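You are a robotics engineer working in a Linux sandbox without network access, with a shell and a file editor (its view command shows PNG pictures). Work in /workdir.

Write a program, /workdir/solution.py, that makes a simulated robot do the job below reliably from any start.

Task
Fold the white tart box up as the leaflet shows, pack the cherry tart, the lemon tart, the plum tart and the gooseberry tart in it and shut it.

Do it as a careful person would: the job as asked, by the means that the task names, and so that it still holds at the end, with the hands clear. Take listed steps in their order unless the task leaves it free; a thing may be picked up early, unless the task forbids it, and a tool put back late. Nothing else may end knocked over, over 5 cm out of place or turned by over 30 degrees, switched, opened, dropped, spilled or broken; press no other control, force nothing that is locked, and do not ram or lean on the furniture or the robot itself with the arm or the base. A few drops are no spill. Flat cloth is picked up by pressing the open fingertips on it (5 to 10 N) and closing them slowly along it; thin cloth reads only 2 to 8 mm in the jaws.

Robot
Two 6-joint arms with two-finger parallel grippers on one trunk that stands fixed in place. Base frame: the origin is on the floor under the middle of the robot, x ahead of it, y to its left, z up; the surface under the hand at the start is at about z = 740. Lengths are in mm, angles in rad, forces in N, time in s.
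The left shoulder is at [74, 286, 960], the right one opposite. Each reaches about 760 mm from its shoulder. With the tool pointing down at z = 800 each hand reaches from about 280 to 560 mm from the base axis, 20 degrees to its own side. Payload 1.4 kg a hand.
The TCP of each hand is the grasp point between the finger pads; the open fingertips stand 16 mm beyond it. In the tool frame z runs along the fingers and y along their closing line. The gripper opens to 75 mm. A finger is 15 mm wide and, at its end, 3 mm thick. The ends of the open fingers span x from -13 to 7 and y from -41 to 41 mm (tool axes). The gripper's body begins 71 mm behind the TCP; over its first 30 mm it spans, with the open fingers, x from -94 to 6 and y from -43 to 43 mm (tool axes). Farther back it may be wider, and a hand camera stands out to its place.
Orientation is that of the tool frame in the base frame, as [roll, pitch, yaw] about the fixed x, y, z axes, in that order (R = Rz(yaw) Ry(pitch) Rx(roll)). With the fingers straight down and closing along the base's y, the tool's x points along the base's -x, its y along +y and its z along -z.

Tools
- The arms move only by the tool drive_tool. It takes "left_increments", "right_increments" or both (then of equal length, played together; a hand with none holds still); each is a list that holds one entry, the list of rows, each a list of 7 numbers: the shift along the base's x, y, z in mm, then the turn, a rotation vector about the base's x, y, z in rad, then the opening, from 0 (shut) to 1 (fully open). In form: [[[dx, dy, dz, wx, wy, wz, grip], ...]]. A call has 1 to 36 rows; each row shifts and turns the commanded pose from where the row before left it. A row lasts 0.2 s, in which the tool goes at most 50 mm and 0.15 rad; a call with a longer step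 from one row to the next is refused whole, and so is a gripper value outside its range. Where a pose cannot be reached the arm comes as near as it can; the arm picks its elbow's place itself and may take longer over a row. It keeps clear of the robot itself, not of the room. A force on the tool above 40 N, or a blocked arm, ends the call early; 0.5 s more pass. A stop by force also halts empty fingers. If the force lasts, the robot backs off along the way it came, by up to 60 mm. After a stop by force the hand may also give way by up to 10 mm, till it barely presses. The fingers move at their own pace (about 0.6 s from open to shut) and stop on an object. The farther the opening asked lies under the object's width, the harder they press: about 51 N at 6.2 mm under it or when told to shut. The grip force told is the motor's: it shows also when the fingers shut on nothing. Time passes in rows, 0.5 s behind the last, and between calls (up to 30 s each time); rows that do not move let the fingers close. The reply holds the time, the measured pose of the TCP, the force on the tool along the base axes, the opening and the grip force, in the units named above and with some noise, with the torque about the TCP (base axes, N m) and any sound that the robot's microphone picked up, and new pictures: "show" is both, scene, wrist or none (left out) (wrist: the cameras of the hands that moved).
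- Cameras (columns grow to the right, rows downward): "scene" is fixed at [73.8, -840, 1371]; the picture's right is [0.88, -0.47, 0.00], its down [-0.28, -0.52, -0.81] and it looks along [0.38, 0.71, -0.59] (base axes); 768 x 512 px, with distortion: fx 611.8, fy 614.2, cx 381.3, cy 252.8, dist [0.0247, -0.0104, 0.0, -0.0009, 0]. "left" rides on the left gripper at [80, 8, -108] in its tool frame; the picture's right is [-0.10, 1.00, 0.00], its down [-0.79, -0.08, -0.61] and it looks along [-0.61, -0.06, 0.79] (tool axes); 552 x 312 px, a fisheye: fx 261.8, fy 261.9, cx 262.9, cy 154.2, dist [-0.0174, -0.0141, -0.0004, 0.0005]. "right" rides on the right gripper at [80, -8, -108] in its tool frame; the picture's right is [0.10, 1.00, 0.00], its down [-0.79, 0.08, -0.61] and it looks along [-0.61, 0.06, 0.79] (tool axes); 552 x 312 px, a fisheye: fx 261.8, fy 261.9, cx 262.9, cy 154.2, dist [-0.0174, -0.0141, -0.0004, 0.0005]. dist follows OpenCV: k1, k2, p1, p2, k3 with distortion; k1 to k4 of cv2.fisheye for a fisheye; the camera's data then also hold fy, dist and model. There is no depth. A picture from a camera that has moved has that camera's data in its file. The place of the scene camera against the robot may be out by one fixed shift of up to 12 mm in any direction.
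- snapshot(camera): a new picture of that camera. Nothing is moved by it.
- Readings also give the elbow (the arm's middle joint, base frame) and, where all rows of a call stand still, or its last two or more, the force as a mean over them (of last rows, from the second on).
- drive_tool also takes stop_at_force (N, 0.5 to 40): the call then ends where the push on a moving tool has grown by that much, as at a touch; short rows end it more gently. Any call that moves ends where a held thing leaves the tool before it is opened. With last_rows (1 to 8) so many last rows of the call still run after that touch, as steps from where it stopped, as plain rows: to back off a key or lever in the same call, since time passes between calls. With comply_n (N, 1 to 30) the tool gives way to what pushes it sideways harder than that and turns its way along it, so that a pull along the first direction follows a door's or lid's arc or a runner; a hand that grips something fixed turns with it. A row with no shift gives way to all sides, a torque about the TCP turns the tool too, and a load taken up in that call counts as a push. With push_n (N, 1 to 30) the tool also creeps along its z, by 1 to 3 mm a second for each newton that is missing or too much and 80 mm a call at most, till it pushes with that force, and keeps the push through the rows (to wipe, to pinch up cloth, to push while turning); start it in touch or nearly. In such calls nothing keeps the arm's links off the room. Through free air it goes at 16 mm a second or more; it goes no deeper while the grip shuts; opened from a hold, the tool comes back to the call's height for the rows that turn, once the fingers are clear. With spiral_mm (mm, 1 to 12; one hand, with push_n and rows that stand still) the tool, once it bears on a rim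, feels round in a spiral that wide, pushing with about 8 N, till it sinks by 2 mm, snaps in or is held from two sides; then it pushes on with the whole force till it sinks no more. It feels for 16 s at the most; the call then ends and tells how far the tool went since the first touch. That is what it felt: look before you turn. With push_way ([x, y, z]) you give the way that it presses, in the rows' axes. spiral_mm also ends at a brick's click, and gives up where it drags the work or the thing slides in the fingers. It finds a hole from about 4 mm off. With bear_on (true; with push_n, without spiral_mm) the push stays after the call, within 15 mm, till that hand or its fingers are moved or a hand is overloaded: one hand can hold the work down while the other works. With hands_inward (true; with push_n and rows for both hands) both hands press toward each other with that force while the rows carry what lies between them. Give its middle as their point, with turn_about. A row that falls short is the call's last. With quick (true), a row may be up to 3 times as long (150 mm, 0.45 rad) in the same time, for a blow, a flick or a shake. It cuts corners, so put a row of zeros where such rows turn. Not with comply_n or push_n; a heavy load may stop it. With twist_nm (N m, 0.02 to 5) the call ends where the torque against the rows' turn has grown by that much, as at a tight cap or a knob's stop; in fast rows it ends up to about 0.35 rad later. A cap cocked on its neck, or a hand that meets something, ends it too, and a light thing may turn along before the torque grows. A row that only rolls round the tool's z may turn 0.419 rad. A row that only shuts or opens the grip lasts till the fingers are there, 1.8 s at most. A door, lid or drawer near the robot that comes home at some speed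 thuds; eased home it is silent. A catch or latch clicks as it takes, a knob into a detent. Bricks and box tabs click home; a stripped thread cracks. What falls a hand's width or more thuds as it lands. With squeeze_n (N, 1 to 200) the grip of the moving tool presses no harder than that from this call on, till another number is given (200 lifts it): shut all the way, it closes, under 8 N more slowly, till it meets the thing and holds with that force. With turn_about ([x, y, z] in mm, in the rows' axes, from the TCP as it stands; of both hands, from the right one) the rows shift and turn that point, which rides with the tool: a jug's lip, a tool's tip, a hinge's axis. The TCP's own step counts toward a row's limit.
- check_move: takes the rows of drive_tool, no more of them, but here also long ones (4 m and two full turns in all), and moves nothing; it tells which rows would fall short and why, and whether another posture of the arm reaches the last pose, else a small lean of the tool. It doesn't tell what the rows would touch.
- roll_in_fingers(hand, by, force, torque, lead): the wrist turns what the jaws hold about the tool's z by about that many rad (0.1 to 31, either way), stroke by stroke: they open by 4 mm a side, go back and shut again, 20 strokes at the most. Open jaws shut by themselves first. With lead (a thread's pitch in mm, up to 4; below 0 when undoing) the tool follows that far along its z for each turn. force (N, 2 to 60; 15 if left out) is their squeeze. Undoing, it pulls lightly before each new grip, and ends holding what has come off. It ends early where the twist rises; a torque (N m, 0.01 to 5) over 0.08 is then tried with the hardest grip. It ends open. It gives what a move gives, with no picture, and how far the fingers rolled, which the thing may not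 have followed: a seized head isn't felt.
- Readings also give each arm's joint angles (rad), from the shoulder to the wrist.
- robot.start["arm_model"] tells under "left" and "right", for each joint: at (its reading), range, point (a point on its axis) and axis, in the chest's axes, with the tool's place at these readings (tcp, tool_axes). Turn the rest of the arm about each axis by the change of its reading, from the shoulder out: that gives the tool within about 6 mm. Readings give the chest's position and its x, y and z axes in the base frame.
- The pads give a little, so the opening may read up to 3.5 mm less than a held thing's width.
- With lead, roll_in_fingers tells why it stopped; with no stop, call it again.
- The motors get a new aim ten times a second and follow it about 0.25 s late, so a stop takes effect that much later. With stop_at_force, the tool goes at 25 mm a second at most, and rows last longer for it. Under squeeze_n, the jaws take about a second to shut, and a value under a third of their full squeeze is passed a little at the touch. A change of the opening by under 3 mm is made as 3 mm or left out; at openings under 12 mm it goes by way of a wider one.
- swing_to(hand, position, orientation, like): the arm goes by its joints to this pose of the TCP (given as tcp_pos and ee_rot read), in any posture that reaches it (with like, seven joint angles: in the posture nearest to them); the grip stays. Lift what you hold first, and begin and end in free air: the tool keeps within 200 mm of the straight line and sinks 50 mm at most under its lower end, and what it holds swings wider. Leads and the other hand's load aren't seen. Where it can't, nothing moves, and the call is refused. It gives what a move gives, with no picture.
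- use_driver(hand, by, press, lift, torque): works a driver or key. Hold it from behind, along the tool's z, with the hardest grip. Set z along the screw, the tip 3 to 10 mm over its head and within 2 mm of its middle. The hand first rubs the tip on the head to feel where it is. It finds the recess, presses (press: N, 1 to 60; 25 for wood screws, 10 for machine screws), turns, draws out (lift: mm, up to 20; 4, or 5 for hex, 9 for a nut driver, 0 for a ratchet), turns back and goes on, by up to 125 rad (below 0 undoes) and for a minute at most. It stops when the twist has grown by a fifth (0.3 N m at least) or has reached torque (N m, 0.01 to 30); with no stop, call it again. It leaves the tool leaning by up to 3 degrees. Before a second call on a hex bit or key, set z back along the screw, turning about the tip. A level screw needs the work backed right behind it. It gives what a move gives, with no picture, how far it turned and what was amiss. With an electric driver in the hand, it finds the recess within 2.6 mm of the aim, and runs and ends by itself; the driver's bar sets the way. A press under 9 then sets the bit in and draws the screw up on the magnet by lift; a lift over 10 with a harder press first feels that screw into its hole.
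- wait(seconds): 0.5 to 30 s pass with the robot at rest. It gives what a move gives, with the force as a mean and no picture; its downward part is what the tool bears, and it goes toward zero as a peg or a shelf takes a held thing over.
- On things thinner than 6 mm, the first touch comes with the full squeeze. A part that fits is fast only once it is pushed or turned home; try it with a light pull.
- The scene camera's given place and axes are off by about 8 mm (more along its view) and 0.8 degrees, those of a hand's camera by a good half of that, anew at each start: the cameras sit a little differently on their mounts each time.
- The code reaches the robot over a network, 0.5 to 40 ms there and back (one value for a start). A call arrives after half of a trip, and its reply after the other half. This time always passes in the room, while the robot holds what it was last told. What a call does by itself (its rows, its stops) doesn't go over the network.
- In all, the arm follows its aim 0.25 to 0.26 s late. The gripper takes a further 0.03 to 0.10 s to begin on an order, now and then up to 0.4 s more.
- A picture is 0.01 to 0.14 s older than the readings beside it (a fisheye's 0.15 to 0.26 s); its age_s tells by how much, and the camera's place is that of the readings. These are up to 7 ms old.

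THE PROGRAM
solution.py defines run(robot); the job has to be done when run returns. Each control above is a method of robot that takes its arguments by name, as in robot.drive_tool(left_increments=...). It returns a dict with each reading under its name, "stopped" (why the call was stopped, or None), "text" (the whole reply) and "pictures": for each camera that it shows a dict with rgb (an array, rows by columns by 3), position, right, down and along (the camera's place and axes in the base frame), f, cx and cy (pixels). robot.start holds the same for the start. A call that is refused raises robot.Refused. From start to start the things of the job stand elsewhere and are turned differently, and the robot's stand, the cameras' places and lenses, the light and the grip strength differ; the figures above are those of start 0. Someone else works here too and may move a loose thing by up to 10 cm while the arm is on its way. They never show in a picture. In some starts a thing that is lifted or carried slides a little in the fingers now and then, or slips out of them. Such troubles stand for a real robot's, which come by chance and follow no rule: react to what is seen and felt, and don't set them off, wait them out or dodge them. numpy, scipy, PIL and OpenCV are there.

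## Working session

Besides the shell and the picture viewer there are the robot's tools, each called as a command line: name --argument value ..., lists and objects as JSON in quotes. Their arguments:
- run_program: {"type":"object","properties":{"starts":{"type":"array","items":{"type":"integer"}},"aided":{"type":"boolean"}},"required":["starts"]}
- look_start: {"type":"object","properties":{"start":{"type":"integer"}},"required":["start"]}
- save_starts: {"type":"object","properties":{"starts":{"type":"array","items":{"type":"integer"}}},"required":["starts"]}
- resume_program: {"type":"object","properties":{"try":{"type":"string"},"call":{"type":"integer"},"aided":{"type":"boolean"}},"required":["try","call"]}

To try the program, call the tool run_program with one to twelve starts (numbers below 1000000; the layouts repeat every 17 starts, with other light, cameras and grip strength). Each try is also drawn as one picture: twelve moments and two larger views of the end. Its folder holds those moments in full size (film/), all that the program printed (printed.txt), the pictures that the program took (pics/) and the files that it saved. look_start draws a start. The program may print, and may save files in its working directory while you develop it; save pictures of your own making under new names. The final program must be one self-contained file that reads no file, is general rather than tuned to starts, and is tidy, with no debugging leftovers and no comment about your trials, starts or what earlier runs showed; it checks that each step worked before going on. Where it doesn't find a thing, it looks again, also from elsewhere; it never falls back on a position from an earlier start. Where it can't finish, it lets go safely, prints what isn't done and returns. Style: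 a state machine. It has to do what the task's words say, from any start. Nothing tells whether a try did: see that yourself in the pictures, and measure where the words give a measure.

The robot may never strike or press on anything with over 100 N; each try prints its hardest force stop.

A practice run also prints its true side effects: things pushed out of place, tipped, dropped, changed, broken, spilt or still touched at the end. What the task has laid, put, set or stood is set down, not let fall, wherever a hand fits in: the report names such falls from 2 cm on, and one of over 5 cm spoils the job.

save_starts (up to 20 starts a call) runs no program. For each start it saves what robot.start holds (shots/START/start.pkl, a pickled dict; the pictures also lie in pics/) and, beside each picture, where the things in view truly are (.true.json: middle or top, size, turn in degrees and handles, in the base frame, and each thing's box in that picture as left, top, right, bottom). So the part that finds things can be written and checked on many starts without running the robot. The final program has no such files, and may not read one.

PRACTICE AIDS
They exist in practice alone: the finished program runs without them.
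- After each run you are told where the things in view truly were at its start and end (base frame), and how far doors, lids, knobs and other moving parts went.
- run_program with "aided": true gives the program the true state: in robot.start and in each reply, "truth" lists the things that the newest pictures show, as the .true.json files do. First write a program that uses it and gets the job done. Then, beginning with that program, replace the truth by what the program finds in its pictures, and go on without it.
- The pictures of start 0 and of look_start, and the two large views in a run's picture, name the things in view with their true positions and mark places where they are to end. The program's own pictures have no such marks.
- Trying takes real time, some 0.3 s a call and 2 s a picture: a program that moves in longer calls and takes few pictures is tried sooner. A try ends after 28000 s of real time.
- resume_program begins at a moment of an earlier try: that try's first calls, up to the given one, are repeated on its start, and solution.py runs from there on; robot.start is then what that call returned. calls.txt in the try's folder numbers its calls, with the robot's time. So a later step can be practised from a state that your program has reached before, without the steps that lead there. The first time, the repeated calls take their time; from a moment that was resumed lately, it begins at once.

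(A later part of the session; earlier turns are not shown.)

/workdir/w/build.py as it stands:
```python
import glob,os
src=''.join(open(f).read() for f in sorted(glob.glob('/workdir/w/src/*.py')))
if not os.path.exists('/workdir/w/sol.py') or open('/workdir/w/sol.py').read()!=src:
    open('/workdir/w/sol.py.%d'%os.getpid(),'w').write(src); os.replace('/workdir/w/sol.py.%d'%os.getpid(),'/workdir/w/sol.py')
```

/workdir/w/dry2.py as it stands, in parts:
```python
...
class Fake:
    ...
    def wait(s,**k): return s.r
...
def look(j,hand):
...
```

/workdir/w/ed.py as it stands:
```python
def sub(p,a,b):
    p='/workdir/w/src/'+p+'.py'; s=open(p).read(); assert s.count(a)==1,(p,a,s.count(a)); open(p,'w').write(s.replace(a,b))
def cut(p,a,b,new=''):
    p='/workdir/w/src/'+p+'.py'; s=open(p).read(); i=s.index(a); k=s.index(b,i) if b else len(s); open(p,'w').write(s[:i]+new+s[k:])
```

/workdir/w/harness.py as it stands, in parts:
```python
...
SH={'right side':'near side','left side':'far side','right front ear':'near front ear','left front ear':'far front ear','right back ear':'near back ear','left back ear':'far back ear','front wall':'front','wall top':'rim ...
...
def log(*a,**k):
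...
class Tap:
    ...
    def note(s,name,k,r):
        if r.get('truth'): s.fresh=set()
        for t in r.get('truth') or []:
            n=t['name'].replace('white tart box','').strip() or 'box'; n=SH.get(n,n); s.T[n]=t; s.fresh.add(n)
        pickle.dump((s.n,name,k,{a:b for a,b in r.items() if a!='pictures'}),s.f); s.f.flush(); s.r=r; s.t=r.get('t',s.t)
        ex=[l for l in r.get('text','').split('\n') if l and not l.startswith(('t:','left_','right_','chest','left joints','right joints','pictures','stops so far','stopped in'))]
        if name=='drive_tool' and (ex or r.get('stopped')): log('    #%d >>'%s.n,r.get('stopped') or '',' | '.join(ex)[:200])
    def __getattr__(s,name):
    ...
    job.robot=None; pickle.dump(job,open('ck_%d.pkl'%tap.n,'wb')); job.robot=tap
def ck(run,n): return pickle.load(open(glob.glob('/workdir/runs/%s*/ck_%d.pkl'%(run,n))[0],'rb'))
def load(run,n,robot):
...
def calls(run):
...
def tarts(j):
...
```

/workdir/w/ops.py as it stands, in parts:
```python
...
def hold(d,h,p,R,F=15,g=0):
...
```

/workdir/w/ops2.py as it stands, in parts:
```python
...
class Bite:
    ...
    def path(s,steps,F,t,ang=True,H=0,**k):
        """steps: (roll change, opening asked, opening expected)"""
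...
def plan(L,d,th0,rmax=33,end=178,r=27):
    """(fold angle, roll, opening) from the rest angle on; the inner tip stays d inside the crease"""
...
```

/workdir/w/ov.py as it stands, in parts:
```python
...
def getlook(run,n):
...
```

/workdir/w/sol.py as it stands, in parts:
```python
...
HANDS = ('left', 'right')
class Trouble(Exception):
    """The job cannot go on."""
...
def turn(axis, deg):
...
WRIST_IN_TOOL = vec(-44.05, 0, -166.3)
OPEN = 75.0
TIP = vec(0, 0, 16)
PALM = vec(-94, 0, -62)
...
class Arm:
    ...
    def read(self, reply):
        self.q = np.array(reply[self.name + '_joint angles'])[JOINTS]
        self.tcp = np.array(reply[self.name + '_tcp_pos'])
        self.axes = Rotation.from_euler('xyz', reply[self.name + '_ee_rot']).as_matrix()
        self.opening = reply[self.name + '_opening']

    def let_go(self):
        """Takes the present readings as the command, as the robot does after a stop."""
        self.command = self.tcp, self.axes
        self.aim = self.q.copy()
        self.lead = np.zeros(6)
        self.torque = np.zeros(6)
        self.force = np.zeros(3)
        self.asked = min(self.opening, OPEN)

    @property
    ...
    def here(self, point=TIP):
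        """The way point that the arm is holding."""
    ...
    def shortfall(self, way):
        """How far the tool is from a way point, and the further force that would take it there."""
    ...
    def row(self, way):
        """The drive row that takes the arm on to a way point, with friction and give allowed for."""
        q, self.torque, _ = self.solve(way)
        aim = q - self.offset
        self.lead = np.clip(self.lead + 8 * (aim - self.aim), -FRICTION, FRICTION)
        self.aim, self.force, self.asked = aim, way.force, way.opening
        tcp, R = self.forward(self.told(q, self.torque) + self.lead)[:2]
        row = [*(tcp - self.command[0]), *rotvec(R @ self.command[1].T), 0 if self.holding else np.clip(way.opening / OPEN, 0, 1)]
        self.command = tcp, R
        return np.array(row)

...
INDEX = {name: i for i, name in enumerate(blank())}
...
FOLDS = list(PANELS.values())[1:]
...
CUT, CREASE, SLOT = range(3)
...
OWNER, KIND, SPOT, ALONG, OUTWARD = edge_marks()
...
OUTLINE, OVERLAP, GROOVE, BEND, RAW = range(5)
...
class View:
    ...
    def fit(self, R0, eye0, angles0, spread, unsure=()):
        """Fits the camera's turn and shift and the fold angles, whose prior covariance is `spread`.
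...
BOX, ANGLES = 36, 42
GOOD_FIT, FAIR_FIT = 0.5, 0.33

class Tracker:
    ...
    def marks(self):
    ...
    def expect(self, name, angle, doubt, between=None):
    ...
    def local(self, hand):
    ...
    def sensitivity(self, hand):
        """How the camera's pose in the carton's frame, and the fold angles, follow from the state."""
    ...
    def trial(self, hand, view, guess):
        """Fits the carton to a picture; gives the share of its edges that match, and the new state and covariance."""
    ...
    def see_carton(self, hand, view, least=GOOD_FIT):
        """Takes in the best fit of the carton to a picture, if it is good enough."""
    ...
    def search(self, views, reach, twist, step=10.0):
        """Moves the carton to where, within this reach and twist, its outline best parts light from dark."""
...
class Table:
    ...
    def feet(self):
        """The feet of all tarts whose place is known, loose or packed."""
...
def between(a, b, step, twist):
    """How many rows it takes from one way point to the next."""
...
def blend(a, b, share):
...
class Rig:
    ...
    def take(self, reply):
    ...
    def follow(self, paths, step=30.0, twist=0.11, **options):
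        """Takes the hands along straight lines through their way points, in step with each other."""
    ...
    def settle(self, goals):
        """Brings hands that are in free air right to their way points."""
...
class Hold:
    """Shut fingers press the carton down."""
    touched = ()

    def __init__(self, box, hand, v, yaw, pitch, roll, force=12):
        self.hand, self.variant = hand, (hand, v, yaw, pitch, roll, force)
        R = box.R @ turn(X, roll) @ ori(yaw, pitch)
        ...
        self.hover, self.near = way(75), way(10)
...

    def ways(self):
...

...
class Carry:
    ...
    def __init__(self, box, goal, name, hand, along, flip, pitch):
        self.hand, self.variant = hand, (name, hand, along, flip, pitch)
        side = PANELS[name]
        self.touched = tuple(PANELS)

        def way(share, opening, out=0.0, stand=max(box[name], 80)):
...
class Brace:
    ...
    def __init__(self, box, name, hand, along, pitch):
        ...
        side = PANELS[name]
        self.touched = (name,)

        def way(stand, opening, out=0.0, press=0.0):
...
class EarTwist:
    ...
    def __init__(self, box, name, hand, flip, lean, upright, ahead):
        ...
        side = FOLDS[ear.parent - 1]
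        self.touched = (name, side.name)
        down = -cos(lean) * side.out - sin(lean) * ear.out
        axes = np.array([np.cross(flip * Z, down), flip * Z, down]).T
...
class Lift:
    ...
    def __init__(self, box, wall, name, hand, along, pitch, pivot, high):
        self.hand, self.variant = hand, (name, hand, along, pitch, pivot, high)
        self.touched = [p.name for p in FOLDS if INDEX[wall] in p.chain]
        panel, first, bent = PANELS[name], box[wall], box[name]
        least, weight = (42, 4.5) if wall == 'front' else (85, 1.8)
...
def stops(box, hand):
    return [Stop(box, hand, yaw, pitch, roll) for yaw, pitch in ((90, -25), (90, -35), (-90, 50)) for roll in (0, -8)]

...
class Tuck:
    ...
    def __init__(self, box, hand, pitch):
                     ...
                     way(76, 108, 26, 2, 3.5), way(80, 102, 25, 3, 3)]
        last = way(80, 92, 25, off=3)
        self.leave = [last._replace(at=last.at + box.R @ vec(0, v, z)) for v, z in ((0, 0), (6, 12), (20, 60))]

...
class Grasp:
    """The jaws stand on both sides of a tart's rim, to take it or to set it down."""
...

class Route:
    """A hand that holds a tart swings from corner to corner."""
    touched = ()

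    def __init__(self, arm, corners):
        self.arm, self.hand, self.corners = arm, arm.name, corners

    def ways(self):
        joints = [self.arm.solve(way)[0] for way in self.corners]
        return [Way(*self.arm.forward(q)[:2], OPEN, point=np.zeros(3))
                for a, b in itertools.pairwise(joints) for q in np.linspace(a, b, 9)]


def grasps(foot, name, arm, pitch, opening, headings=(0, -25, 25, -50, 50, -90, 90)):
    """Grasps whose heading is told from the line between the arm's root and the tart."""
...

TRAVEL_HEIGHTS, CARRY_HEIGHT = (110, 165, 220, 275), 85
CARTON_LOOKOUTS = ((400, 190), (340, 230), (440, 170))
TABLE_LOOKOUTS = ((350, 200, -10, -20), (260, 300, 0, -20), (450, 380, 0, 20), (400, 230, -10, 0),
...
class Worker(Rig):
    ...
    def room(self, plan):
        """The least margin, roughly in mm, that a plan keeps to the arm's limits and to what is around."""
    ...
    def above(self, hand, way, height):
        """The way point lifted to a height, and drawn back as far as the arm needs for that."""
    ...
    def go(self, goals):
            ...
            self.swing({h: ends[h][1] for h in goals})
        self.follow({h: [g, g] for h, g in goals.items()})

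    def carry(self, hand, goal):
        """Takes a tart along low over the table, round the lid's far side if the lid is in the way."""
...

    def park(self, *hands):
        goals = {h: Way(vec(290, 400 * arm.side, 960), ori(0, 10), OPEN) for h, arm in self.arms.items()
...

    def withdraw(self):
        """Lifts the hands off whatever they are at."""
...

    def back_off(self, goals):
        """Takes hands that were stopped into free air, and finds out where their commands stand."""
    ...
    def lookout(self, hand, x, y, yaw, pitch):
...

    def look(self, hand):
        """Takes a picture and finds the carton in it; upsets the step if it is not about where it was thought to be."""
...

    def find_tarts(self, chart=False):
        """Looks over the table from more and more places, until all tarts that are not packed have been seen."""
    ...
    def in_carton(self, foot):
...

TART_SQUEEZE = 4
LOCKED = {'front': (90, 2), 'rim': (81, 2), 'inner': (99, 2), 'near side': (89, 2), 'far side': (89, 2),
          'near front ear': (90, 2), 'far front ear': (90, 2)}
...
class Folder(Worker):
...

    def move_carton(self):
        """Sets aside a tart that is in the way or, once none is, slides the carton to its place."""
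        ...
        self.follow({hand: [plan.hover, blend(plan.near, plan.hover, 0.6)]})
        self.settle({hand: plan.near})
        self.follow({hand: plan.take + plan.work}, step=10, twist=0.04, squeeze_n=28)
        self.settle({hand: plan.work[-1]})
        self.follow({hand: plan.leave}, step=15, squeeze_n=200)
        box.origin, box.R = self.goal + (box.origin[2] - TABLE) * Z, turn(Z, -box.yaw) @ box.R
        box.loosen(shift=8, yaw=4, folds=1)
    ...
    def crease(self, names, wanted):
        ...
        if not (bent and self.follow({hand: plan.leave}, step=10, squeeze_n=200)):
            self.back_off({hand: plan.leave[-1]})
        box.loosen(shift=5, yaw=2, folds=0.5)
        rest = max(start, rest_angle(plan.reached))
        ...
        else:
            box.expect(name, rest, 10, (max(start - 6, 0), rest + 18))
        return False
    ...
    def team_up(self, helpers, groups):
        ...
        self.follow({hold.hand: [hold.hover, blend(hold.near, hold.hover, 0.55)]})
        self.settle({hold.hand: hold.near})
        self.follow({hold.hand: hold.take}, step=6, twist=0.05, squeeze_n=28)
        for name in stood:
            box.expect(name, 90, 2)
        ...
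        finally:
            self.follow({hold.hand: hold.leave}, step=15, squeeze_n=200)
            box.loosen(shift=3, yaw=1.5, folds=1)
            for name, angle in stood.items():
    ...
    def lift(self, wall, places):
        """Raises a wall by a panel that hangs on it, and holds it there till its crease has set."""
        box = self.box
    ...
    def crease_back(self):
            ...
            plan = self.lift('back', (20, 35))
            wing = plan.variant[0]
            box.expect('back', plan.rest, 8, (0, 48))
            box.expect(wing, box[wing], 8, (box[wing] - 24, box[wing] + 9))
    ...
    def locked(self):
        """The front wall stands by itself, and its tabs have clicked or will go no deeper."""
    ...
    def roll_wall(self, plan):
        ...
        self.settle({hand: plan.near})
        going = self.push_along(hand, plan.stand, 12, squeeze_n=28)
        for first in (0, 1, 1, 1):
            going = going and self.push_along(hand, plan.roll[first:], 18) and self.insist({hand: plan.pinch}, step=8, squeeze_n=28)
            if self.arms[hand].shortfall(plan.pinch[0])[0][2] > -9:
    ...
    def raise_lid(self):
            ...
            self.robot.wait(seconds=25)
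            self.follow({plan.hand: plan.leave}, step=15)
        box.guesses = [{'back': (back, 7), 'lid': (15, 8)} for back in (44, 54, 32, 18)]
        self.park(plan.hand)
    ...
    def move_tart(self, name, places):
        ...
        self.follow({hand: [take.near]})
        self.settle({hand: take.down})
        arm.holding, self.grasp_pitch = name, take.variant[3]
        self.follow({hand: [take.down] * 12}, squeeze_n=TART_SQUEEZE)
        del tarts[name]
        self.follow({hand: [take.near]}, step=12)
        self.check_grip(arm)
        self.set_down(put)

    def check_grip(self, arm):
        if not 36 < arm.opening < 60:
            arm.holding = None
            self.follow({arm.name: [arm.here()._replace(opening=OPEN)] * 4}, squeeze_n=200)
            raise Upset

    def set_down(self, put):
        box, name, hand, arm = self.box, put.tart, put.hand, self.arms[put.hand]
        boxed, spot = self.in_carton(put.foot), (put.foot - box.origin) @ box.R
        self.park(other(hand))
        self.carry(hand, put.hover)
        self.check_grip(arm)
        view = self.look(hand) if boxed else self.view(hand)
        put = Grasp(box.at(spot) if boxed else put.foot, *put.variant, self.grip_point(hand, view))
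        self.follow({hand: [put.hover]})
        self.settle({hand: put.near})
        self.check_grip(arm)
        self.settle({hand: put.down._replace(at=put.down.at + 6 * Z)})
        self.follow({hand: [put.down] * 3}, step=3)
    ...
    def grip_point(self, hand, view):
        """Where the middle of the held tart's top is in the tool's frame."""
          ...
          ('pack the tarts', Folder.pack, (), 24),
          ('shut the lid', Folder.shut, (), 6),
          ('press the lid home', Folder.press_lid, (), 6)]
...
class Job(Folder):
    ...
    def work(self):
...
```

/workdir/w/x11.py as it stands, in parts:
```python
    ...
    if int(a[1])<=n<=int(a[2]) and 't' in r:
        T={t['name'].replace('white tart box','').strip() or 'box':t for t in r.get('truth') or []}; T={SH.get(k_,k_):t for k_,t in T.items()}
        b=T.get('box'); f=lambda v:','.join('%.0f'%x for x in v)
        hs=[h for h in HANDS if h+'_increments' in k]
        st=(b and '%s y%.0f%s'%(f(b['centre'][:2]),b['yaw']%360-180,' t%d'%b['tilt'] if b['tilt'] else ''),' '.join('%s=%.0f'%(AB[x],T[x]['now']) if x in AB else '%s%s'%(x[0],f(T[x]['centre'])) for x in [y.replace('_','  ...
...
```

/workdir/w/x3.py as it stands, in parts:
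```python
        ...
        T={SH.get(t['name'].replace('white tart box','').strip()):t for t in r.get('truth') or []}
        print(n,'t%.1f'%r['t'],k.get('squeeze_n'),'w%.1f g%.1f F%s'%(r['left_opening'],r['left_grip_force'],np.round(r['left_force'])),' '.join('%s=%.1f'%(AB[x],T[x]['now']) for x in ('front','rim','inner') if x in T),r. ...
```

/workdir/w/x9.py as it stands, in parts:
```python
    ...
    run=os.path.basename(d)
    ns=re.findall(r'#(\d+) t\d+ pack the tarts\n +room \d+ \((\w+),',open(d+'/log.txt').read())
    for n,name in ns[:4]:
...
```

```bash
cd /workdir/w; python x11.py 093s28 803 828 back lid flap near_wing far_wing | cut -c1-150; echo; python x11.py 093s31 816 822 back lid | cut -c1-150;  cat > x13.py <<'E'
"""shut statistics: truth through the shut step"""
from harness import *
import re
for pat in sys.argv[1:]:
  for d in sorted(glob.glob('/workdir/runs/%s*'%pat.replace('s','_start'))):
    L=open(d+'/log.txt').read(); heads=[(int(m[1]),m[2]) for m in re.finditer(r'(?m)^#(\d+) t\d+ (.*)',L)]
    spans=[(a,b) for (a,s),(b,_) in zip(heads,heads[1:]) if s=='shut the lid' and b-a>20]
    if not spans: continue
    T={}; rows={s:[] for s in spans}
    for n,name,k,r in calls(d.split('/')[-1]):
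        for t in r.get('truth') or []:
            x=t['name'].replace('white tart box','').strip() or 'box'; T[SH.get(x,x)]=t
        for s in spans:
            if s[0]<n<=s[1] and name=='drive_tool':
                rows[s].append((''.join(h[0] for h in HANDS if h+'_increments' in k),T['box']['centre'][1],*[T[x]['now'] for x in ('back','lid','flap')],r['left_force'],r['right_force']))
    for s,R in rows.items():
        g=[(k,list(v)) for k,v in itertools.groupby(R,key=lambda x:x[0])]; y0=R[0][1]
        print(d.split('/')[-1][4:],re.search(r'#%d t\d+ shut the lid\n\s+room \d+ (\S+)'%s[0],L)[1],' '.join('%s%d:%+.0f,%.0f,%.0f,%.0f'%(k,len(v),v[-1][1]-y0,*v[-1][2:5]) for k,v in g[1:7]),'F%.0f'%max(np.linalg.norm(x[5]) for x in R))
E
python x13.py 093 092
```

```text
803 r1 271,-394,973 w75 F1,0,0 426,15 y-1 ba=47  
804 r13 418,-215,923 w75 F-1,-1,1 426,15 y-1 li=30 fl=81 NW=86  
805 r2 418,-215,923 w75 F-1,-0,0  
806 r17 420,-94,831 w75 F-1,-1,1 426,15 y-1 ba=79 li=41 NW=86  
807 r3 421,-75,820 w75 F-2,-2,2 426,15 y-1 ba=87 li=48 NW=86  
808 r1 422,-76,819 w75 F-2,-0,1 426,15 y-1 ba=88 li=48 NW=86  
809 r2 422,-74,815 w75 F-1,-1,3 426,15 y-1 ba=88 li=50 NW=86  
810 r2 421,-68,809 w75 F-2,-0,2 426,15 y-1 ba=90 li=58 fl=81  
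811 r1 421,-67,809 w75 F-1,-1,1 426,16 y-1 ba=90 li=59 fl=81  
812 r1 421,-65,806 w75 F-1,-1,1 426,16 y-1 ba=90 li=63 fl=81  
813 r1 420,-63,807 w75 F-0,-2,1 426,18 y-1 ba=90 li=63 fl=81  
814 r1 422,-56,803 w75 F-2,-2,4 427,21 y-1 ba=90 li=66 fl=81  
815 l8 430,192,886 w50 F-0,0,-1 427,22 y-1 ba=90 li=66 fl=81 NW=87 FW=88  
816 l14 434,144,908 w75 F-2,-1,-1  
817 l2 433,95,910 w75 F-2,-1,-1  
818 l2 434,85,881 w75 F2,-0,1  
819 l1 433,84,878 w75 F1,-0,0  
820 l4 432,89,855 w54 F1,-0,0 r4 424,-53,804 w75 F-2,-1,1 428,24 y-1 ba=90 li=66 fl=81 NW=87  
821 l2 431,85,849 w45 F2,-0,0 r2 425,-50,805 w75 F-1,-1,1 428,24 y-1 ba=90 li=69 fl=98  
822 l1 430,78,850 w35 F2,1,0 r1 425,-49,805 w75 F-1,-3,1 427,24 y-1 ba=90 li=68 fl=122 NW=87  
823 l3 430,80,838 w34 F0,2,2 r3 425,-49,805 w75 F-0,-3,0 428,24 y-1 ba=90 li=72 fl=125  
824 l2 430,85,826 w34 F0,1,1 r2 425,-49,805 w75 F-1,-2,-0 428,24 y-1 ba=90 li=77 fl=123  
825 r7 423,-74,895 w75 F-0,0,-1 428,24 y-1 li=77 fl=122 NW=88 FW=88  
826 l9 432,112,888 w43 F0,-0,-0 428,24 y-1 ba=64 li=51 fl=81 NW=86 FW=88  
827 l4 432,112,982 w43 F1,-0,-0 r4 423,-75,975 w75 F-0,0,-0 428,24 y-1 ba=50 li=44 fl=81 NW=86 FW=88  
828 r2 424,-74,1019 w75 F-0,0,-1 428,24 y-1 li=44 fl=81 NW=86 FW=88  

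816 l2 288,398,978 w75 F1,1,0 r2 294,-397,980 w45 F2,0,1 382,21 y-1 ba=44 li=14  
817 r1 294,-397,980 w45 F1,0,0  
818 r34 415,37,886 w45 F-1,-0,-0 378,21 y-2   
819 r2 414,37,884 w45 F-1,-1,-2  
821 r1 413,37,891 w45 F-1,-1,-0  
822 r2 413,44,836 w45 F0,-0,0 378,21 y-2 ba=28  
start20 (left,90,-25,0) r11:+2,90,61,50 l7:+4,90,60,50 lr5:+2,87,85,95 r1:+0,87,85,92 l1:+1,87,85,92 lr1:+1,87,85,92 F4
start24 (left,-90,50,0) r11:+15,90,52,45 l7:+22,90,56,58 lr5:+1,87,86,91 r1:+0,87,86,91 l1:+2,87,86,91 lr1:+2,87,86,91 F5
start27 (left,90,-35,0) r10:+0,90,63,45 l7:+2,90,63,45 lr5:+2,87,85,94 r1:+0,87,85,92 l1:+0,87,85,92 lr1:+0,87,85,92 F5
start28 (left,-90,50,0) r11:+15,90,54,41 l7:+36,70,54,112 r1:+39,78,49,113 lr5:+36,82,50,141 r1:+37,82,37,81 l1:+37,64,37,81 F33
start28 (left,90,-25,0) r12:-3,90,66,81 l5:-2,90,66,81 lr5:+0,90,77,123 r1:+0,90,77,122 l1:+0,64,51,81 lr1:+0,50,44,81 F3
start31 (left,90,-25,0) r19:+34,72,57,56 l7:+50,54,64,133 lr5:+123,24,49,88 r1:+108,34,44,88 l1:+106,33,46,88 lr1:+106,34,43,88 F19
start34 (left,90,-25,0) r10:+3,90,61,45 l5:+4,90,60,45 lr5:+4,87,84,102 r1:+3,87,84,102 l1:+2,87,83,92 lr1:+2,87,83,92 F4
start44 (left,-90,50,0) r12:+13,90,53,43 l7:+21,90,54,62 lr5:+2,87,86,99 r1:-4,87,85,92 l1:-3,87,85,92 lr1:-3,87,85,92 F4
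start53 (left,90,-25,0) r10:+2,90,62,51 l7:+3,90,61,51 lr5:+1,87,84,92 r1:+0,87,84,92 l1:+0,87,84,92 lr1:+0,87,84,92 F4
start18 (left,90,-35,0) r10:+0,90,63,45 l7:+1,90,63,45 lr5:+1,87,84,95 r1:-1,87,84,92 l1:-1,87,84,92 lr1:-1,87,84,92 F3
start26 (left,-90,50,0) r11:+15,90,51,51 l7:+23,90,56,64 lr5:+3,87,85,92 r1:+3,87,85,92 l1:+3,87,85,92 lr1:+3,87,85,92 F4
start37 (left,90,-25,0) r11:+1,90,61,44 l7:+3,90,60,44 lr5:+0,87,83,95 r1:-3,87,83,92 l1:-3,87,84,92 lr1:-3,87,84,92 F3
start39 (left,90,-25,0) r11:-2,90,63,46 l6:-1,90,63,46 lr5:+0,90,81,102 r1:-2,90,84,92 l1:-3,87,84,92 lr1:-3,87,84,92 F3
start41 (left,90,-35,0) r11:+1,90,60,45 l7:+1,90,61,45 lr5:+1,87,84,97 r1:-1,87,84,92 l1:-1,87,84,92 lr1:-1,87,84,92 F4
start46 (left,90,-35,0) r9:+3,90,62,44 l6:+5,90,61,44 lr5:+0,87,83,92 r1:+0,87,83,92 l1:+0,87,83,92 lr1:+0,87,83,92 F3
start48 (left,90,-25,0) r9:+2,90,63,45 l7:+4,90,62,45 lr5:+0,87,84,93 r1:-1,87,84,92 l1:-1,87,84,92 lr1:-1,87,84,92 F4
start50 (left,90,-25,0) r10:+0,90,66,48 l4:+1,90,66,48 lr5:+0,87,84,99 r1:-3,87,84,92 l1:-3,87,84,92 lr1:-3,87,84,92 F4
```

```bash
cd /workdir/w; cat > x14.py <<'E'
"""per-fold share of matched edges against the true error, over saved looks"""
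from harness import *
import glob,re
from ov import getlook
out=[]
for d in sorted(glob.glob('/workdir/runs/%s*'%sys.argv[1])):
    run=d.split('/')[-1]
    for n in sorted({int(m[1]) for m in re.finditer(r'#(\d+) [lr] q',open(d+'/log.txt').read())}):
        if not os.path.exists(d+'/look_%d.pkl'%n): continue
        hand,box,view,T,fr=getlook(run,n)
        if not box.see_carton(hand,view,0.33): continue
        H=box.sensitivity(hand); y,info,e,m=view.fit(*box.local(hand),box.angles,H@box.P@H.T)
        w=e.worth*np.where(e.look==OUTLINE,1,0.5)*(KIND[e.mark]==CUT)
        for p in FOLDS:
            own=(OWNER[e.mark]==p.index)*w
            if p.name in fr and own.sum()>3: out.append((run,n,p.name,box[p.name],T[p.name]['now'],own.sum(),own@m/own.sum(),max(abs(box[q.name]-T[q.name]['now']) for q in FOLDS if q.index in p.chain and q.name in T and (q.name in fr))))
pickle.dump(out,open('x14_%s.pkl'%sys.argv[1],'wb'))
E
export OMP_NUM_THREADS=1 OPENBLAS_NUM_THREADS=1; (time python x14.py 093 >/dev/null) 2>&1 | grep real & python x14.py 092 > /dev/null; wait; python - <<'E'
import pickle,numpy as np,collections
o=pickle.load(open('/workdir/w/x14_093.pkl','rb'))+pickle.load(open('/workdir/w/x14_092.pkl','rb'))
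for wmin in (6,10,15):
  for th in (0.15,0.25,0.35):
    good=[x for x in o if x[7]<12 and x[5]>wmin]; bad=[x for x in o if abs(x[3]-x[4])>18 and x[5]>wmin]
    print(wmin,th,'good',len(good),sum(x[6]<th for x in good),'bad',len(bad),sum(x[6]<th for x in bad))
print(collections.Counter((x[0][:3]+x[0][9:],x[2]) for x in o if abs(x[3]-x[4])>18))
print([(x[1],round(x[5]),round(x[6],2)) for x in o if x[0]=='093_start22' and x[2]=='near side' and abs(x[3]-x[4])>18][:20])
print(collections.Counter(x[2] for x in o if x[7]<12 and x[5]>10 and x[6]<0.25))
E
```

```text
real	3m1.847s
6 0.15 good 5804 96 bad 27 17
6 0.25 good 5804 182 bad 27 17
6 0.35 good 5804 295 bad 27 17
10 0.15 good 3497 51 bad 13 4
10 0.25 good 3497 115 bad 13 4
10 0.35 good 3497 185 bad 13 4
15 0.15 good 2285 40 bad 1 0
15 0.25 good 2285 98 bad 1 0
15 0.35 good 2285 154 bad 1 0
Counter({('09322', 'near front ear'): 20, ('09322', 'near side'): 12, ('09331', 'flap'): 9, ('09322', 'near back ear'): 5, ('09345', 'near front ear'): 1, ('09353', 'near front ear'): 1})
[(244, 4, np.float64(0.37)), (251, 4, np.float64(0.0)), (258, 12, np.float64(0.0)), (273, 6, np.float64(0.0)), (316, 12, np.float64(0.0)), (323, 5, np.float64(0.0)), (343, 11, np.float64(0.0)), (350, 5, np.float64(0.0)), (383, 3, np.float64(0.27)), (387, 19, np.float64(0.93)), (519, 4, np.float64(0.2)), (543, 4, np.float64(0.22))]
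Counter({'near side': 101, 'near front ear': 6, 'near wing': 2, 'inner': 2, 'front': 2, 'far side': 2})
```

```bash
cd /workdir/w; cat > x15.py <<'E'
from harness import *
import re,collections
S=collections.defaultdict(list)
for pat in sys.argv[1:]:
  for d in sorted(glob.glob('/workdir/runs/%s*'%pat)):
    L=open(d+'/log.txt').read(); heads=[(int(m[1]),m[2]) for m in re.finditer(r'(?m)^#(\d+) t\d+ (.*)',L)]
    for n,name,k,r in calls(d.split('/')[-1]):
        if name=='drive_tool' and k.get('squeeze_n')==28:
            st=[s for a,s in heads if a<n][-1]; st='ear' if 'ear' in st.split() else st
            for h in HANDS:
                if h+'_increments' in k and k[h+'_increments'][0][-1][6]==0:
                    rows=len(k[h+'_increments'][0])
                    S[st,h if st!='ear' else '',rows>16].append((r[h+'_opening'],r[h+'_grip_force'],d[-11:-8].strip('/_')+'s'+d.split('start')[1],n))
for k,v in S.items():
    w=np.array([x[0] for x in v]); print(k,len(v),np.percentile(w,[0,10,50,90,100]),[x[2:] for x in v if x[0]<1.2][:8] if np.median(w)>1.2 else '')
E
python x15.py 093 092
```

```text
('bring the carton within reach', 'left', True) 19 [2.2 2.2 2.3 2.4 2.4] []
('ear', '', False) 93 [0. 0. 0. 0. 0.] 
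('ear', '', True) 92 [0.  2.2 2.3 2.4 3. ] [('093s22', 312), ('093s22', 339)]
('bring the carton within reach', 'left', False) 21 [2.2 2.2 2.3 2.4 2.5] []
('raise the front wall', 'right', False) 30 [0. 0. 0. 0. 0.] 
('raise the front wall', 'left', True) 9 [2.2 2.3 2.4 2.4 2.6] []
('lock the front wall', 'right', False) 21 [2.2 2.2 2.3 2.4 2.5] []
('lock the front wall', 'left', False) 22 [ 8.4  8.5  9.8 12.6 14. ] []
('crease the back wall', 'left', False) 20 [0. 0. 0. 0. 0.] 
('crease the back wall', 'right', True) 20 [2.2 2.3 2.4 2.5 2.6] []
('raise the lid', 'left', False) 20 [0. 0. 0. 0. 0.] 
('raise the front wall', 'left', False) 14 [2.2 2.2 2.3 2.4 2.6] []
('bring the carton within reach', 'right', False) 1 [2.4 2.4 2.4 2.4 2.4] []
```

```bash
cd /workdir/w; cp -r src src_old4; python - <<'E'
from ed import *
# --- jaws hold a tart by position
sub('a_arm',"""        self.opening = reply[self.name + '_opening']
""","""        self.opening, self.grip = reply[self.name + '_opening'], reply[self.name + '_grip_force']
""")
sub('a_arm',"""        self.aim, self.force, self.asked = aim, way.force, way.opening
""","""        self.aim, self.force = aim, way.force
        self.asked = self.asked if self.holding else way.opening
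""")
sub('a_arm',"0 if self.holding else np.clip(way.opening / OPEN, 0, 1)]","np.clip(self.asked / OPEN, 0, 1)]")
sub('a_arm',"""        self.force = np.zeros(3)
        self.asked = min(self.opening, OPEN)
""","""        self.force = np.zeros(3)
        self.asked = self.asked if self.holding else min(self.opening, OPEN)
""")
sub('a_arm',"OPEN = 75.0\n","OPEN, AJAR = 75.0, 30.0\n")
# --- routes
cut('d_plan','class Route:','def grasps(','''class Route:
    """A hand that holds a tart goes straight from corner to corner."""
    touched = ()

    def __init__(self, hand, corners):
        self.hand, self.corners = hand, corners
        self.legs = [(a, b, between(a, b, 20, 0.15)) for a, b in itertools.pairwise(corners)]
        self.length = sum(count for _, _, count in self.legs)

    def ways(self):
        return [blend(a, b, k / count)._replace(opening=OPEN) for a, b, count in self.legs for k in range(count + 1)]


''')
sub('d_plan',"((90, -25), (90, -35), (-90, 50)) for roll in (0, -8)]","((90, -25), (90, -35), (90, -15)) for roll in (0, -8)]")
sub('d_plan',"""        last = way(80, 92, 25, off=3)
""","""        self.work.append(way(85, 96, 16, 2, 1))
        last = way(83, 92, 18, off=3)
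""")
sub('e_job',"TRAVEL_HEIGHTS, CARRY_HEIGHT = (110, 165, 220, 275), 85\n","""TRAVEL_HEIGHTS, CARRY_HEIGHTS = (110, 165, 220, 275), (48, 85)
APPROACHES = ([[spot] for spot in ((0, 150), (90, 150), (-90, 150), (150, 30), (-150, 30), (175, -30))]
              + [[(u, -250), (u, v)] for u in (175, 200, 225) for v in (-90, -20)])
""")
sub('e_job',"""        self.follow({h: [g, g] for h, g in goals.items()})
""","""        self.follow({h: [g, g] for h, g in goals.items()}, squeeze_n=200)
""")
cut('e_job','    def carry(self','    def park(','''    def routes(self, hand, goal, height):
        """Routes at this height: to a place on the table, or to the carton's side and only there up and over it."""
        start = self.arms[hand].here(goal.point)
        low = lambda way: self.above(hand, way._replace(at=way.at * (1, 1, 0)), height)
        if not self.in_carton(goal.at):
            yield Route(hand, [start, low(start), low(goal), goal])
        for spots, yaw in itertools.product(APPROACHES, range(-90, 121, 30)):
            vias = [low(start._replace(at=self.box.at(*spot, 0), R=turn(Z, yaw) @ start.R)) for spot in spots]
            yield Route(hand, [start, low(start), *vias, self.above(hand, vias[-1], goal.at[2] - TABLE - 25), goal])

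    def carry(self, hand, goal):
        """Takes a tart along low over the table, by the shortest route that keeps it off the carton and the others."""
        things = np.vstack([self.box.marks()] + [foot + 25 * Z for foot in self.table.feet().values()])
        away = np.r_[[42] * len(OWNER), [60] * len(self.table.feet())]
        for height in CARRY_HEIGHTS * (not self.in_carton(self.arms[hand].tcp)):
            for route in sorted(self.routes(hand, goal, height), key=lambda route: route.length):
                if (cdist([way.at for way in route.ways()], things) > away).all() and self.room(route) > 10:
                    return self.follow({hand: route.corners + [goal]})
        self.go({hand: goal})

''')
cut('e_job','    def withdraw(self','    def back_off(','''    def open_up(self, *hands):
        """Opens the jaws where they are, so that they take no card along."""
        self.follow({h: [self.arms[h].here()._replace(opening=max(AJAR, self.arms[h].asked))] * 4 for h in hands})

    def withdraw(self):
        """Lifts the hands off whatever they are at."""
        self.open_up(*HANDS)
        self.follow({h: [self.above(h, arm.here(), 110)] for h, arm in self.arms.items()})

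    def release(self, plan, step=12):
        """Takes a hand off its work, whatever stops it on the way."""
        if not self.follow({plan.hand: plan.leave}, step=step):
            self.open_up(plan.hand)
            self.back_off({plan.hand: plan.leave[-1]})

''')
cut('e_job','    def look(self, hand)','    def find_tarts(','''    def look(self, hand, view=None):
        """Finds the carton in a picture; upsets the step if it is not about where it was thought to be."""
        box, view = self.box, view or self.view(hand)
        before = copy.copy(box)
        if not box.see_carton(hand, view, FAIR_FIT if self.unmoved else GOOD_FIT):
            box.search({hand: view}, 70, 16)
            if not box.see_carton(hand, view, CLEAR_FIT):
                box.origin, box.R = before.origin, before.R
                self.carton_seen = False
        if not self.carton_seen or np.linalg.norm(box.origin - before.origin) > 30 or abs(box.yaw - before.yaw) > 10:
            raise Upset
        return view

    def survey(self, reach, twist):
        """Finds the carton anew, from high up and with every hand that is free."""
        box, arms = self.box, {h: arm for h, arm in self.arms.items() if not arm.holding}
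        for x, y in CARTON_LOOKOUTS:
            self.go({h: self.lookout(h, x, box.at(0, -60, 0)[1] + y * arm.side, -10, 0) for h, arm in arms.items()})
            views, before = {h: self.view(h) for h in arms}, copy.copy(box)
            box.search(views, reach, twist)
            self.carton_seen = any([box.see_carton(h, views[h]) for h in arms])
            if self.carton_seen:
                self.unmoved = np.linalg.norm(box.origin - before.origin) < 8 and abs(box.yaw - before.yaw) < 3
                return self.park(*arms)
            box.origin, box.R = before.origin, before.R
        raise Trouble('the carton is not to be seen')

''')
sub('b_see',"GOOD_FIT, FAIR_FIT = 0.5, 0.33","CLEAR_FIT, GOOD_FIT, FAIR_FIT = 0.6, 0.5, 0.33")
# --- steps
sub('f_steps',"TART_SQUEEZE = 4\n","CARD_SQUEEZE, TART_SQUEEZE = 28, 2.4\n")
sub('f_steps',"""    def move_carton(self):""",'''    def grip_card(self, plan, ways, **pace):
        """Shuts the jaws on a panel. If there is none between them, the folds that it hangs on are in doubt."""
        hand, box = plan.hand, self.box
        self.settle({hand: plan.near})
        self.follow({hand: ways}, squeeze_n=CARD_SQUEEZE, **pace)
        if plan.panel and not 1 < self.arms[hand].opening < 8:
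            self.follow({hand: [plan.near] * 3 + [plan.hover]}, step=12)
            for fold in FOLDS:
                if fold.index in PANELS[plan.panel].chain and not (self.locked() and fold.name in LOCKED):
                    box.expect(fold.name, box[fold.name], 10, (max(box[fold.name] - 45, 0), 105))
            raise Upset

    def lead(self, plan, seconds):
        """Takes a panel in the jaws, leads it on, and holds it there till its crease has set."""
        self.grip_card(plan, plan.take)
        self.follow({plan.hand: plan.work}, step=10)
        self.robot.wait(seconds=seconds)
        self.release(plan)

    def move_carton(self):''')
sub('f_steps',"""        self.settle({hand: plan.near})
        self.follow({hand: plan.take + plan.work}, step=10, twist=0.04, squeeze_n=28)
        self.settle({hand: plan.work[-1]})
        self.follow({hand: plan.leave}, step=15, squeeze_n=200)
""","""        self.grip_card(plan, plan.take)
        self.follow({hand: plan.work}, step=10, twist=0.04)
        self.settle({hand: plan.work[-1]})
        self.release(plan, 15)
""")
sub('f_steps',"(max(start - 6, 0), rest + 18))","(max(start - 27, 0), rest + 18))")
sub('f_steps',"""        self.settle({hold.hand: hold.near})
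        self.follow({hold.hand: hold.take}, step=6, twist=0.05, squeeze_n=28)
""","""        self.grip_card(hold, hold.take, step=6, twist=0.05)
""")
sub('f_steps',"""            self.follow({hold.hand: hold.leave}, step=15, squeeze_n=200)
""","""            self.release(hold, 15)
""")
sub('f_steps',"""            self.settle({hand: plan.near})
            self.follow({hand: plan.take + plan.work}, step=10, squeeze_n=28)
            self.robot.wait(seconds=20)
            self.follow({hand: plan.leave}, step=12, squeeze_n=200)
""","""            self.lead(plan, 20)
""")
sub('f_steps',"""            self.settle({hand: plan.near})
            self.follow({hand: plan.take + plan.work}, step=10, squeeze_n=28)
            self.robot.wait(seconds=15)
            self.follow({hand: plan.leave}, step=12, squeeze_n=200)
""","""            self.lead(plan, 15)
""")
sub('f_steps','''        """Raises a wall by a panel that hangs on it, and holds it there till its crease has set."""''','''        """Raises a wall by a panel that hangs on it."""''')
sub('f_steps',"12, squeeze_n=28)","12, squeeze_n=CARD_SQUEEZE)")
sub('f_steps',"step=8, squeeze_n=28)","step=8)")
sub('f_steps',"""                self.back_off({hand: plan.leave[-1]})
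        if self.clicks""","""                self.open_up(hand)
                self.back_off({hand: plan.leave[-1]})
        if self.clicks""")
sub('f_steps',"""            self.follow({plan.hand: plan.leave}, step=15)
        box.guesses""","""            self.release(plan, 15)
        box.guesses""")
sub('d_plan','''    """Shut fingers press the carton down."""
    touched = ()
''','''    """Shut fingers press the carton down."""
    touched, panel = (), None
''')
sub('d_plan',"""        side = PANELS[name]
        self.touched = tuple(PANELS)
""","""        side = PANELS[name]
        self.touched, self.panel = tuple(PANELS), name
""")
sub('d_plan',"        self.touched = (name,)\n","        self.touched, self.panel = (name,), name\n")
sub('d_plan',"        self.touched = (name, side.name)\n","        self.touched, self.panel = (name, side.name), name\n")
sub('d_plan',"        self.touched = [p.name for p in FOLDS if INDEX[wall] in p.chain]\n","        self.touched, self.panel = [p.name for p in FOLDS if INDEX[wall] in p.chain], name\n")
sub('f_steps',"            wing = plan.variant[0]\n","            wing = plan.panel\n")
cut('f_steps',"""        self.settle({hand: take.down})
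        arm.holding""","    def set_down(",'''        self.settle({hand: take.down})
        aground = -arm.shortfall(take.down)[0][2]
        if aground > 1:
            self.settle({hand: take.down._replace(at=take.down.at + min(aground + 2, 7) * Z)})
        arm.holding, arm.asked, self.grasp_pitch = name, 2 * TART_RADIUS, take.variant[3]
        del tarts[name]
        self.follow({hand: [arm.here()] * 3})
        self.hold_tart(arm, TART_SQUEEZE)
        self.follow({hand: [take.near._replace(at=take.down.at + 25 * Z)]}, step=12)
        self.set_down(put)

    def hold_tart(self, arm, force=1.3):
        """Shuts the jaws by small steps till they hold with this force; upsets the step if the tart is not there."""
        while arm.grip < force and arm.asked > 38:
            arm.asked -= 3.1
            self.follow({arm.name: [arm.here()] * 4})
        if arm.grip < force or arm.opening > 60:
            arm.holding = None
            self.follow({arm.name: [arm.here()._replace(opening=OPEN)] * 4})
            raise Upset

''')
sub('f_steps',"""        self.carry(hand, put.hover)
        self.check_grip(arm)
        view = self.look(hand) if boxed else self.view(hand)
        put = Grasp(box.at(spot) if boxed else put.foot, *put.variant, self.grip_point(hand, view))
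        self.follow({hand: [put.hover]})
        self.settle({hand: put.near})
        self.check_grip(arm)
""","""        self.hold_tart(arm)
        self.carry(hand, put.hover if boxed else put.near)
        self.hold_tart(arm)
        view = self.look(hand) if boxed else self.view(hand)
        put = Grasp(box.at(spot) if boxed else put.foot, *put.variant, self.grip_point(hand, view))
        self.follow({hand: [put.hover if boxed else put.near]})
        self.settle({hand: put.near})
        self.hold_tart(arm)
""")
sub('f_steps',"step=15, squeeze_n=200)\n        self.table.tarts[name]","step=15)\n        self.table.tarts[name]")
E
grep -n "squeeze" src/*.py | cut -c1-170; cat dry2.py | head -70
```

```text
src/d_plan.py:68:        pinning, self.squeeze, lead = (25, 17, 12) if flat else (19, 10, 8) if start < 50 else (14, 14, 3)
src/e_job.py:111:        self.follow({h: [g, g] for h, g in goals.items()}, squeeze_n=200)
src/f_steps.py:60:        self.follow({hand: ways}, squeeze_n=CARD_SQUEEZE, **pace)
src/f_steps.py:120:        bent = self.follow({hand: plan.land}, step=8) and self.follow({hand: plan.work}, step=8, squeeze_n=plan.squeeze)
src/f_steps.py:123:        if not (bent and self.follow({hand: plan.leave}, step=10, squeeze_n=200)):
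src/f_steps.py:243:        going = self.push_along(hand, plan.stand, 12, squeeze_n=CARD_SQUEEZE)
src/f_steps.py:258:        return going and self.insist({hand: plan.tilt[:1]}) and self.insist({hand: plan.leave}, step=12, squeeze_n=200)
import sys; sys.path.insert(0,'/workdir/w')
from harness import *
import json
os.chdir('/tmp')
class Fake:
    Refused=Exception
    def __init__(s,n):
        s.start=pickle.load(open(f'/workdir/shots/{n}/start.pkl','rb')); s.start['truth']=json.load(open(f'/workdir/shots/{n}/pics/000_scene.true.json'))['things']; s.start.update(stopped=None,text='')
        s.arms={h:Arm(h,s.start) for h in HANDS}; s.r=dict(s.start); s.worst={}; s.rows=0; s.calls=0
    def adopt(s,job):
        for h in HANDS: s.arms[h].command=job.arms[h].command
    def snapshot(s,camera): return {k:s.start[k] for k in ('pictures','truth')}
    def check_move(s,**k): return dict(s.r,text='fine')
    def wait(s,**k): return s.r
    def drive_tool(s,**k):
        s.calls+=1; s.r=dict(s.r); n=max(len(v[0]) for kk,v in k.items() if kk.endswith('increments')); s.rows+=n; assert n<=36
        for i in range(n):
            for h,a in s.arms.items():
                if h+'_increments' in k:
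                    r=np.array(k[h+'_increments'][0][i]); assert np.linalg.norm(r[:3])<=50 and np.linalg.norm(r[3:6])<=0.15,r
                    a.command=a.command[0]+r[:3],rot(r[3:6])@a.command[1]; a.opening=75*r[6]
                a.q,spare=a.inverse(*a.command); m=min((a.q-a.limits[:,0]).min(),(a.limits[:,1]-a.q).min())
                if spare<0 or m<0: s.flag('reach '+h,min(spare,m*200))
            H=[a.hull(a.q,a.opening) for a in s.arms.values()]; g=(np.linalg.norm(H[0][:,None]-H[1],axis=2)-HULL_RADIUS-HULL_RADIUS[:,None]).min()
            if g<8: s.flag('gap',g)
        for h,a in s.arms.items():
            q=np.zeros(7); q[JOINTS]=a.q; s.r.update({h+'_joint angles':q,h+'_tcp_pos':a.command[0],h+'_ee_rot':Rotation.from_matrix(a.command[1]).as_euler('xyz'),h+'_opening':a.opening})
        if s.worst: print('  !call',s.calls,{k:round(v) for k,v in s.worst.items()},[a.command[0].round().tolist() for a in s.arms.values()]); s.worst={}
        return s.r
    def flag(s,k,v): s.worst[k]=min(s.worst.get(k,99),v)
def things(j):
    T={}
    for c in ('scene','left','right'):
        for t in json.load(open(f'/workdir/shots/{j.robot.robot.k}/pics/000_{c}.true.json'))['things']: T[t['name']]=t
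    b=T['white tart box']; j.box.R=turn(Z,b['yaw']-180); j.box.origin=vec(*b['centre'][:2],740)-j.box.R[:,1]*1.8; j.carton_seen=True
    j.table.tarts={n:vec(*T[n+' tart']['centre'][:2],740) for n in FILLINGS}; c=j.table.cells
    j.table.edge=float(os.environ.get('EDGE',{10:312,11:320}.get(j.robot.robot.k,176))); j.table.bare[:]=(c[...,0]>min(b['centre'][0]-150,220))&(np.abs(c[...,1])<600)
    j.table.white[:]=(c[...,0]>b['centre'][0]+200)&(np.abs(c[...,1]-b['centre'][1]+70)<200); j.table.bare&=~j.table.white
    under=(cdist(c.reshape(-1,3),j.box.marks()).min(1)<30).reshape(c.shape[:2]); j.table.bare&=~under
def look(j,hand):
    for n,(a,d) in (j.box.guesses or [{}])[0].items(): j.box.expect(n,a,d)
    for n in j.box.ranges:
        if j.box[n]>60 and n!='inner' and 'ear' not in n: j.box.expect(n,86 if 'wing' in n else 77 if 'side' in n else 58,1)
    if j.stage==len(STATES)-1 and j.box.guesses: j.box.expect('lid',92,1)
    j.box.ranges,j.box.guesses={},[]
def count(j,h,v):
    for n,f in list(j.table.tarts.items()):
        if j.in_carton(f): j.table.packed[n]=(j.table.tarts.pop(n)-j.box.origin)@j.box.R
_ft=Worker.find_tarts
def ft(j,chart=False):
    for x,y,yaw,pitch in TABLE_LOOKOUTS: j.go({h:j.lookout(h,x,y*a.side,yaw,pitch) for h,a in j.arms.items()})
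Worker.survey=lambda j,*a:things(j); Worker.look=look; Worker.find_tarts=ft; Worker.spot_tart=lambda *a:0; Worker.count_packed=count; Rig.view=lambda *a:None
Tracker.see_carton=lambda *a:True; Folder.grip_point=lambda *a:GRIP; Folder.check_grip=lambda *a:None; Arm.correct=lambda s:0
_f=Fake.__init__
def init(s,n): _f(s,n); s.k=n
Fake.__init__=init; Fake.Refused=KeyboardInterrupt
if __name__=='__main__':
    for n in sys.argv[1:] or [14]:
        f=Fake(int(n)); t=time.time(); j=fresh(f); j.work()
        print(n,'dry done',f.calls,'calls',f.rows,'rows %.0f s'%(time.time()-t))
```

```bash
cd /workdir/w; python - <<'E'
from ed import *
sub('e_job',"""                    return self.follow({hand: route.corners + [goal]})
        self.go({hand: goal})
""","""                    return self.follow({hand: route.corners})
""")
sub('f_steps',"""        self.carry(hand, put.hover if boxed else put.near)
        self.hold_tart(arm)
""","""        over = put.hover if boxed else put.near
        self.carry(hand, over)
        self.hold_tart(arm)
        self.go({hand: over})
""")
E
sed -i 's/a.opening=75\*r\[6\]/a.opening=max(2.3,75*r[6])/; s/Folder.check_grip=lambda \*a:None/Folder.hold_tart=lambda *a:None/; s/^def look(j,hand):/def look(j,hand,view=None):/' dry2.py
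cat > x16.py <<'E'
from harness import *
from ov import getlook
def wide(run,n):
    hand,box,view,T,fr=getlook(run,n); t=time.time()
    now={k:(box[k],5) for k in ('back','lid')}
    G=[now]+[{'back':(b,7),'lid':(l,7)} for b in (28,44,60,75) for l in (14,30,46,62)]+[{'back':(87,2),'lid':(85,4)}]
    before=box.angles,box.P; R=[]
    for g in G:
        box.angles,box.P=(a.copy() for a in before); box.ranges={'flap':(35,100)}
        sh,ang,ch,P=box.trial(hand,view,g); a=ang+ch[ANGLES:]
        R.append((sh,*(a[INDEX[k]] for k in ('back','lid','flap'))))
    f=lambda r:'%.2f(%.0f %.0f %.0f)'%r
    print(run[:3],run[9:],n,hand[0],'true',[round(T[k]['now']) for k in ('back','lid','flap')],'now',f(R[0]),'shut',f(R[-1]),'|',*[f(r) for r in sorted(R[1:],reverse=True)[:3]],'%.0fs'%(time.time()-t))
for a in sys.argv[1:]:
    r,n=a.split(':'); wide(r.replace('s','_start'),n)
E
export OMP_NUM_THREADS=1 OPENBLAS_NUM_THREADS=1
python x16.py 093s28:747 093s28:748 093s28:792 093s28:834 093s29:653 093s29:654 093s24:807 093s24:808 & python x16.py 093s31:812 093s31:813 $(ls ../runs/093_start31/ | grep look_ | tr -dc '0-9\n' | sort -n | awk '$1>880 && $1<912{print "093s31:"$1}'); wait
```

```text
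093 31 812 l true [44, 14, 49] now 0.73(43 14 45) shut 0.74(91 88 76) | 0.74(91 88 76) 0.73(41 18 46) 0.73(45 12 47) 4s
093 31 813 r true [44, 14, 49] now 0.75(45 13 49) shut 0.69(90 88 44) | 0.75(40 18 47) 0.75(45 13 49) 0.74(44 14 50) 4s
093 31 888 l true [34, 43, 88] now 0.22(43 14 47) shut 0.25(89 90 98) | 0.43(50 60 55) 0.43(46 65 53) 0.39(29 80 62) 4s
093 31 896 r true [6, 69, 88] now 0.36(62 41 35) shut 0.66(89 89 86) | 0.66(89 89 86) 0.63(44 14 35) 0.63(28 30 35) 3s
093 31 901 l true [19, 40, 88] now 0.56(40 37 90) shut 0.80(90 89 74) | 0.80(90 89 74) 0.70(15 45 97) 0.70(14 49 92) 4s
093 31 902 r true [19, 40, 88] now 0.18(54 28 47) shut 0.56(87 87 42) | 0.73(21 39 100) 0.72(33 24 99) 0.56(87 87 42) 4s
093 31 906 l true [19, 40, 88] now 0.53(52 38 75) shut 0.75(90 89 73) | 0.75(20 37 88) 0.75(90 89 73) 0.72(24 28 91) 5s
093 31 907 r true [19, 40, 88] now 0.36(61 39 32) shut 0.54(89 89 35) | 0.80(22 37 89) 0.77(34 21 97) 0.56(15 75 96) 4s
093 28 747 l true [43, 12, 41] now 0.72(43 12 41) shut 0.66(92 87 76) | 0.72(35 25 98) 0.71(42 14 41) 0.71(43 12 41) 4s
093 28 748 r true [43, 12, 41] now 0.83(42 13 41) shut 0.68(90 87 45) | 0.84(41 15 40) 0.83(42 13 41) 0.83(42 14 40) 4s
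093 28 792 l true [50, 31, 81] now 0.37(39 9 74) shut 0.43(88 87 35) | 0.75(48 31 78) 0.71(40 25 91) 0.69(46 19 66) 4s
093 28 834 l true [50, 44, 81] now 0.70(51 40 45) shut 0.75(90 91 75) | 0.75(90 91 75) 0.73(44 50 78) 0.73(36 55 82) 4s
093 29 653 l true [24, 4, 44] now 0.74(24 2 38) shut 0.72(90 89 75) | 0.74(23 4 35) 0.74(21 6 38) 0.74(23 5 35) 4s
093 29 654 r true [24, 4, 44] now 0.85(24 5 43) shut 0.50(86 90 41) | 0.85(23 6 43) 0.65(41 29 99) 0.62(43 10 92) 4s
093 24 807 l true [43, 12, 45] now 0.78(41 12 38) shut 0.72(92 88 75) | 0.79(44 8 39) 0.79(38 17 38) 0.78(43 10 39) 4s
093 24 808 r true [43, 12, 45] now 0.86(42 13 44) shut 0.76(90 86 47) | 0.86(42 14 44) 0.85(42 14 43) 0.85(41 15 44) 4s
```

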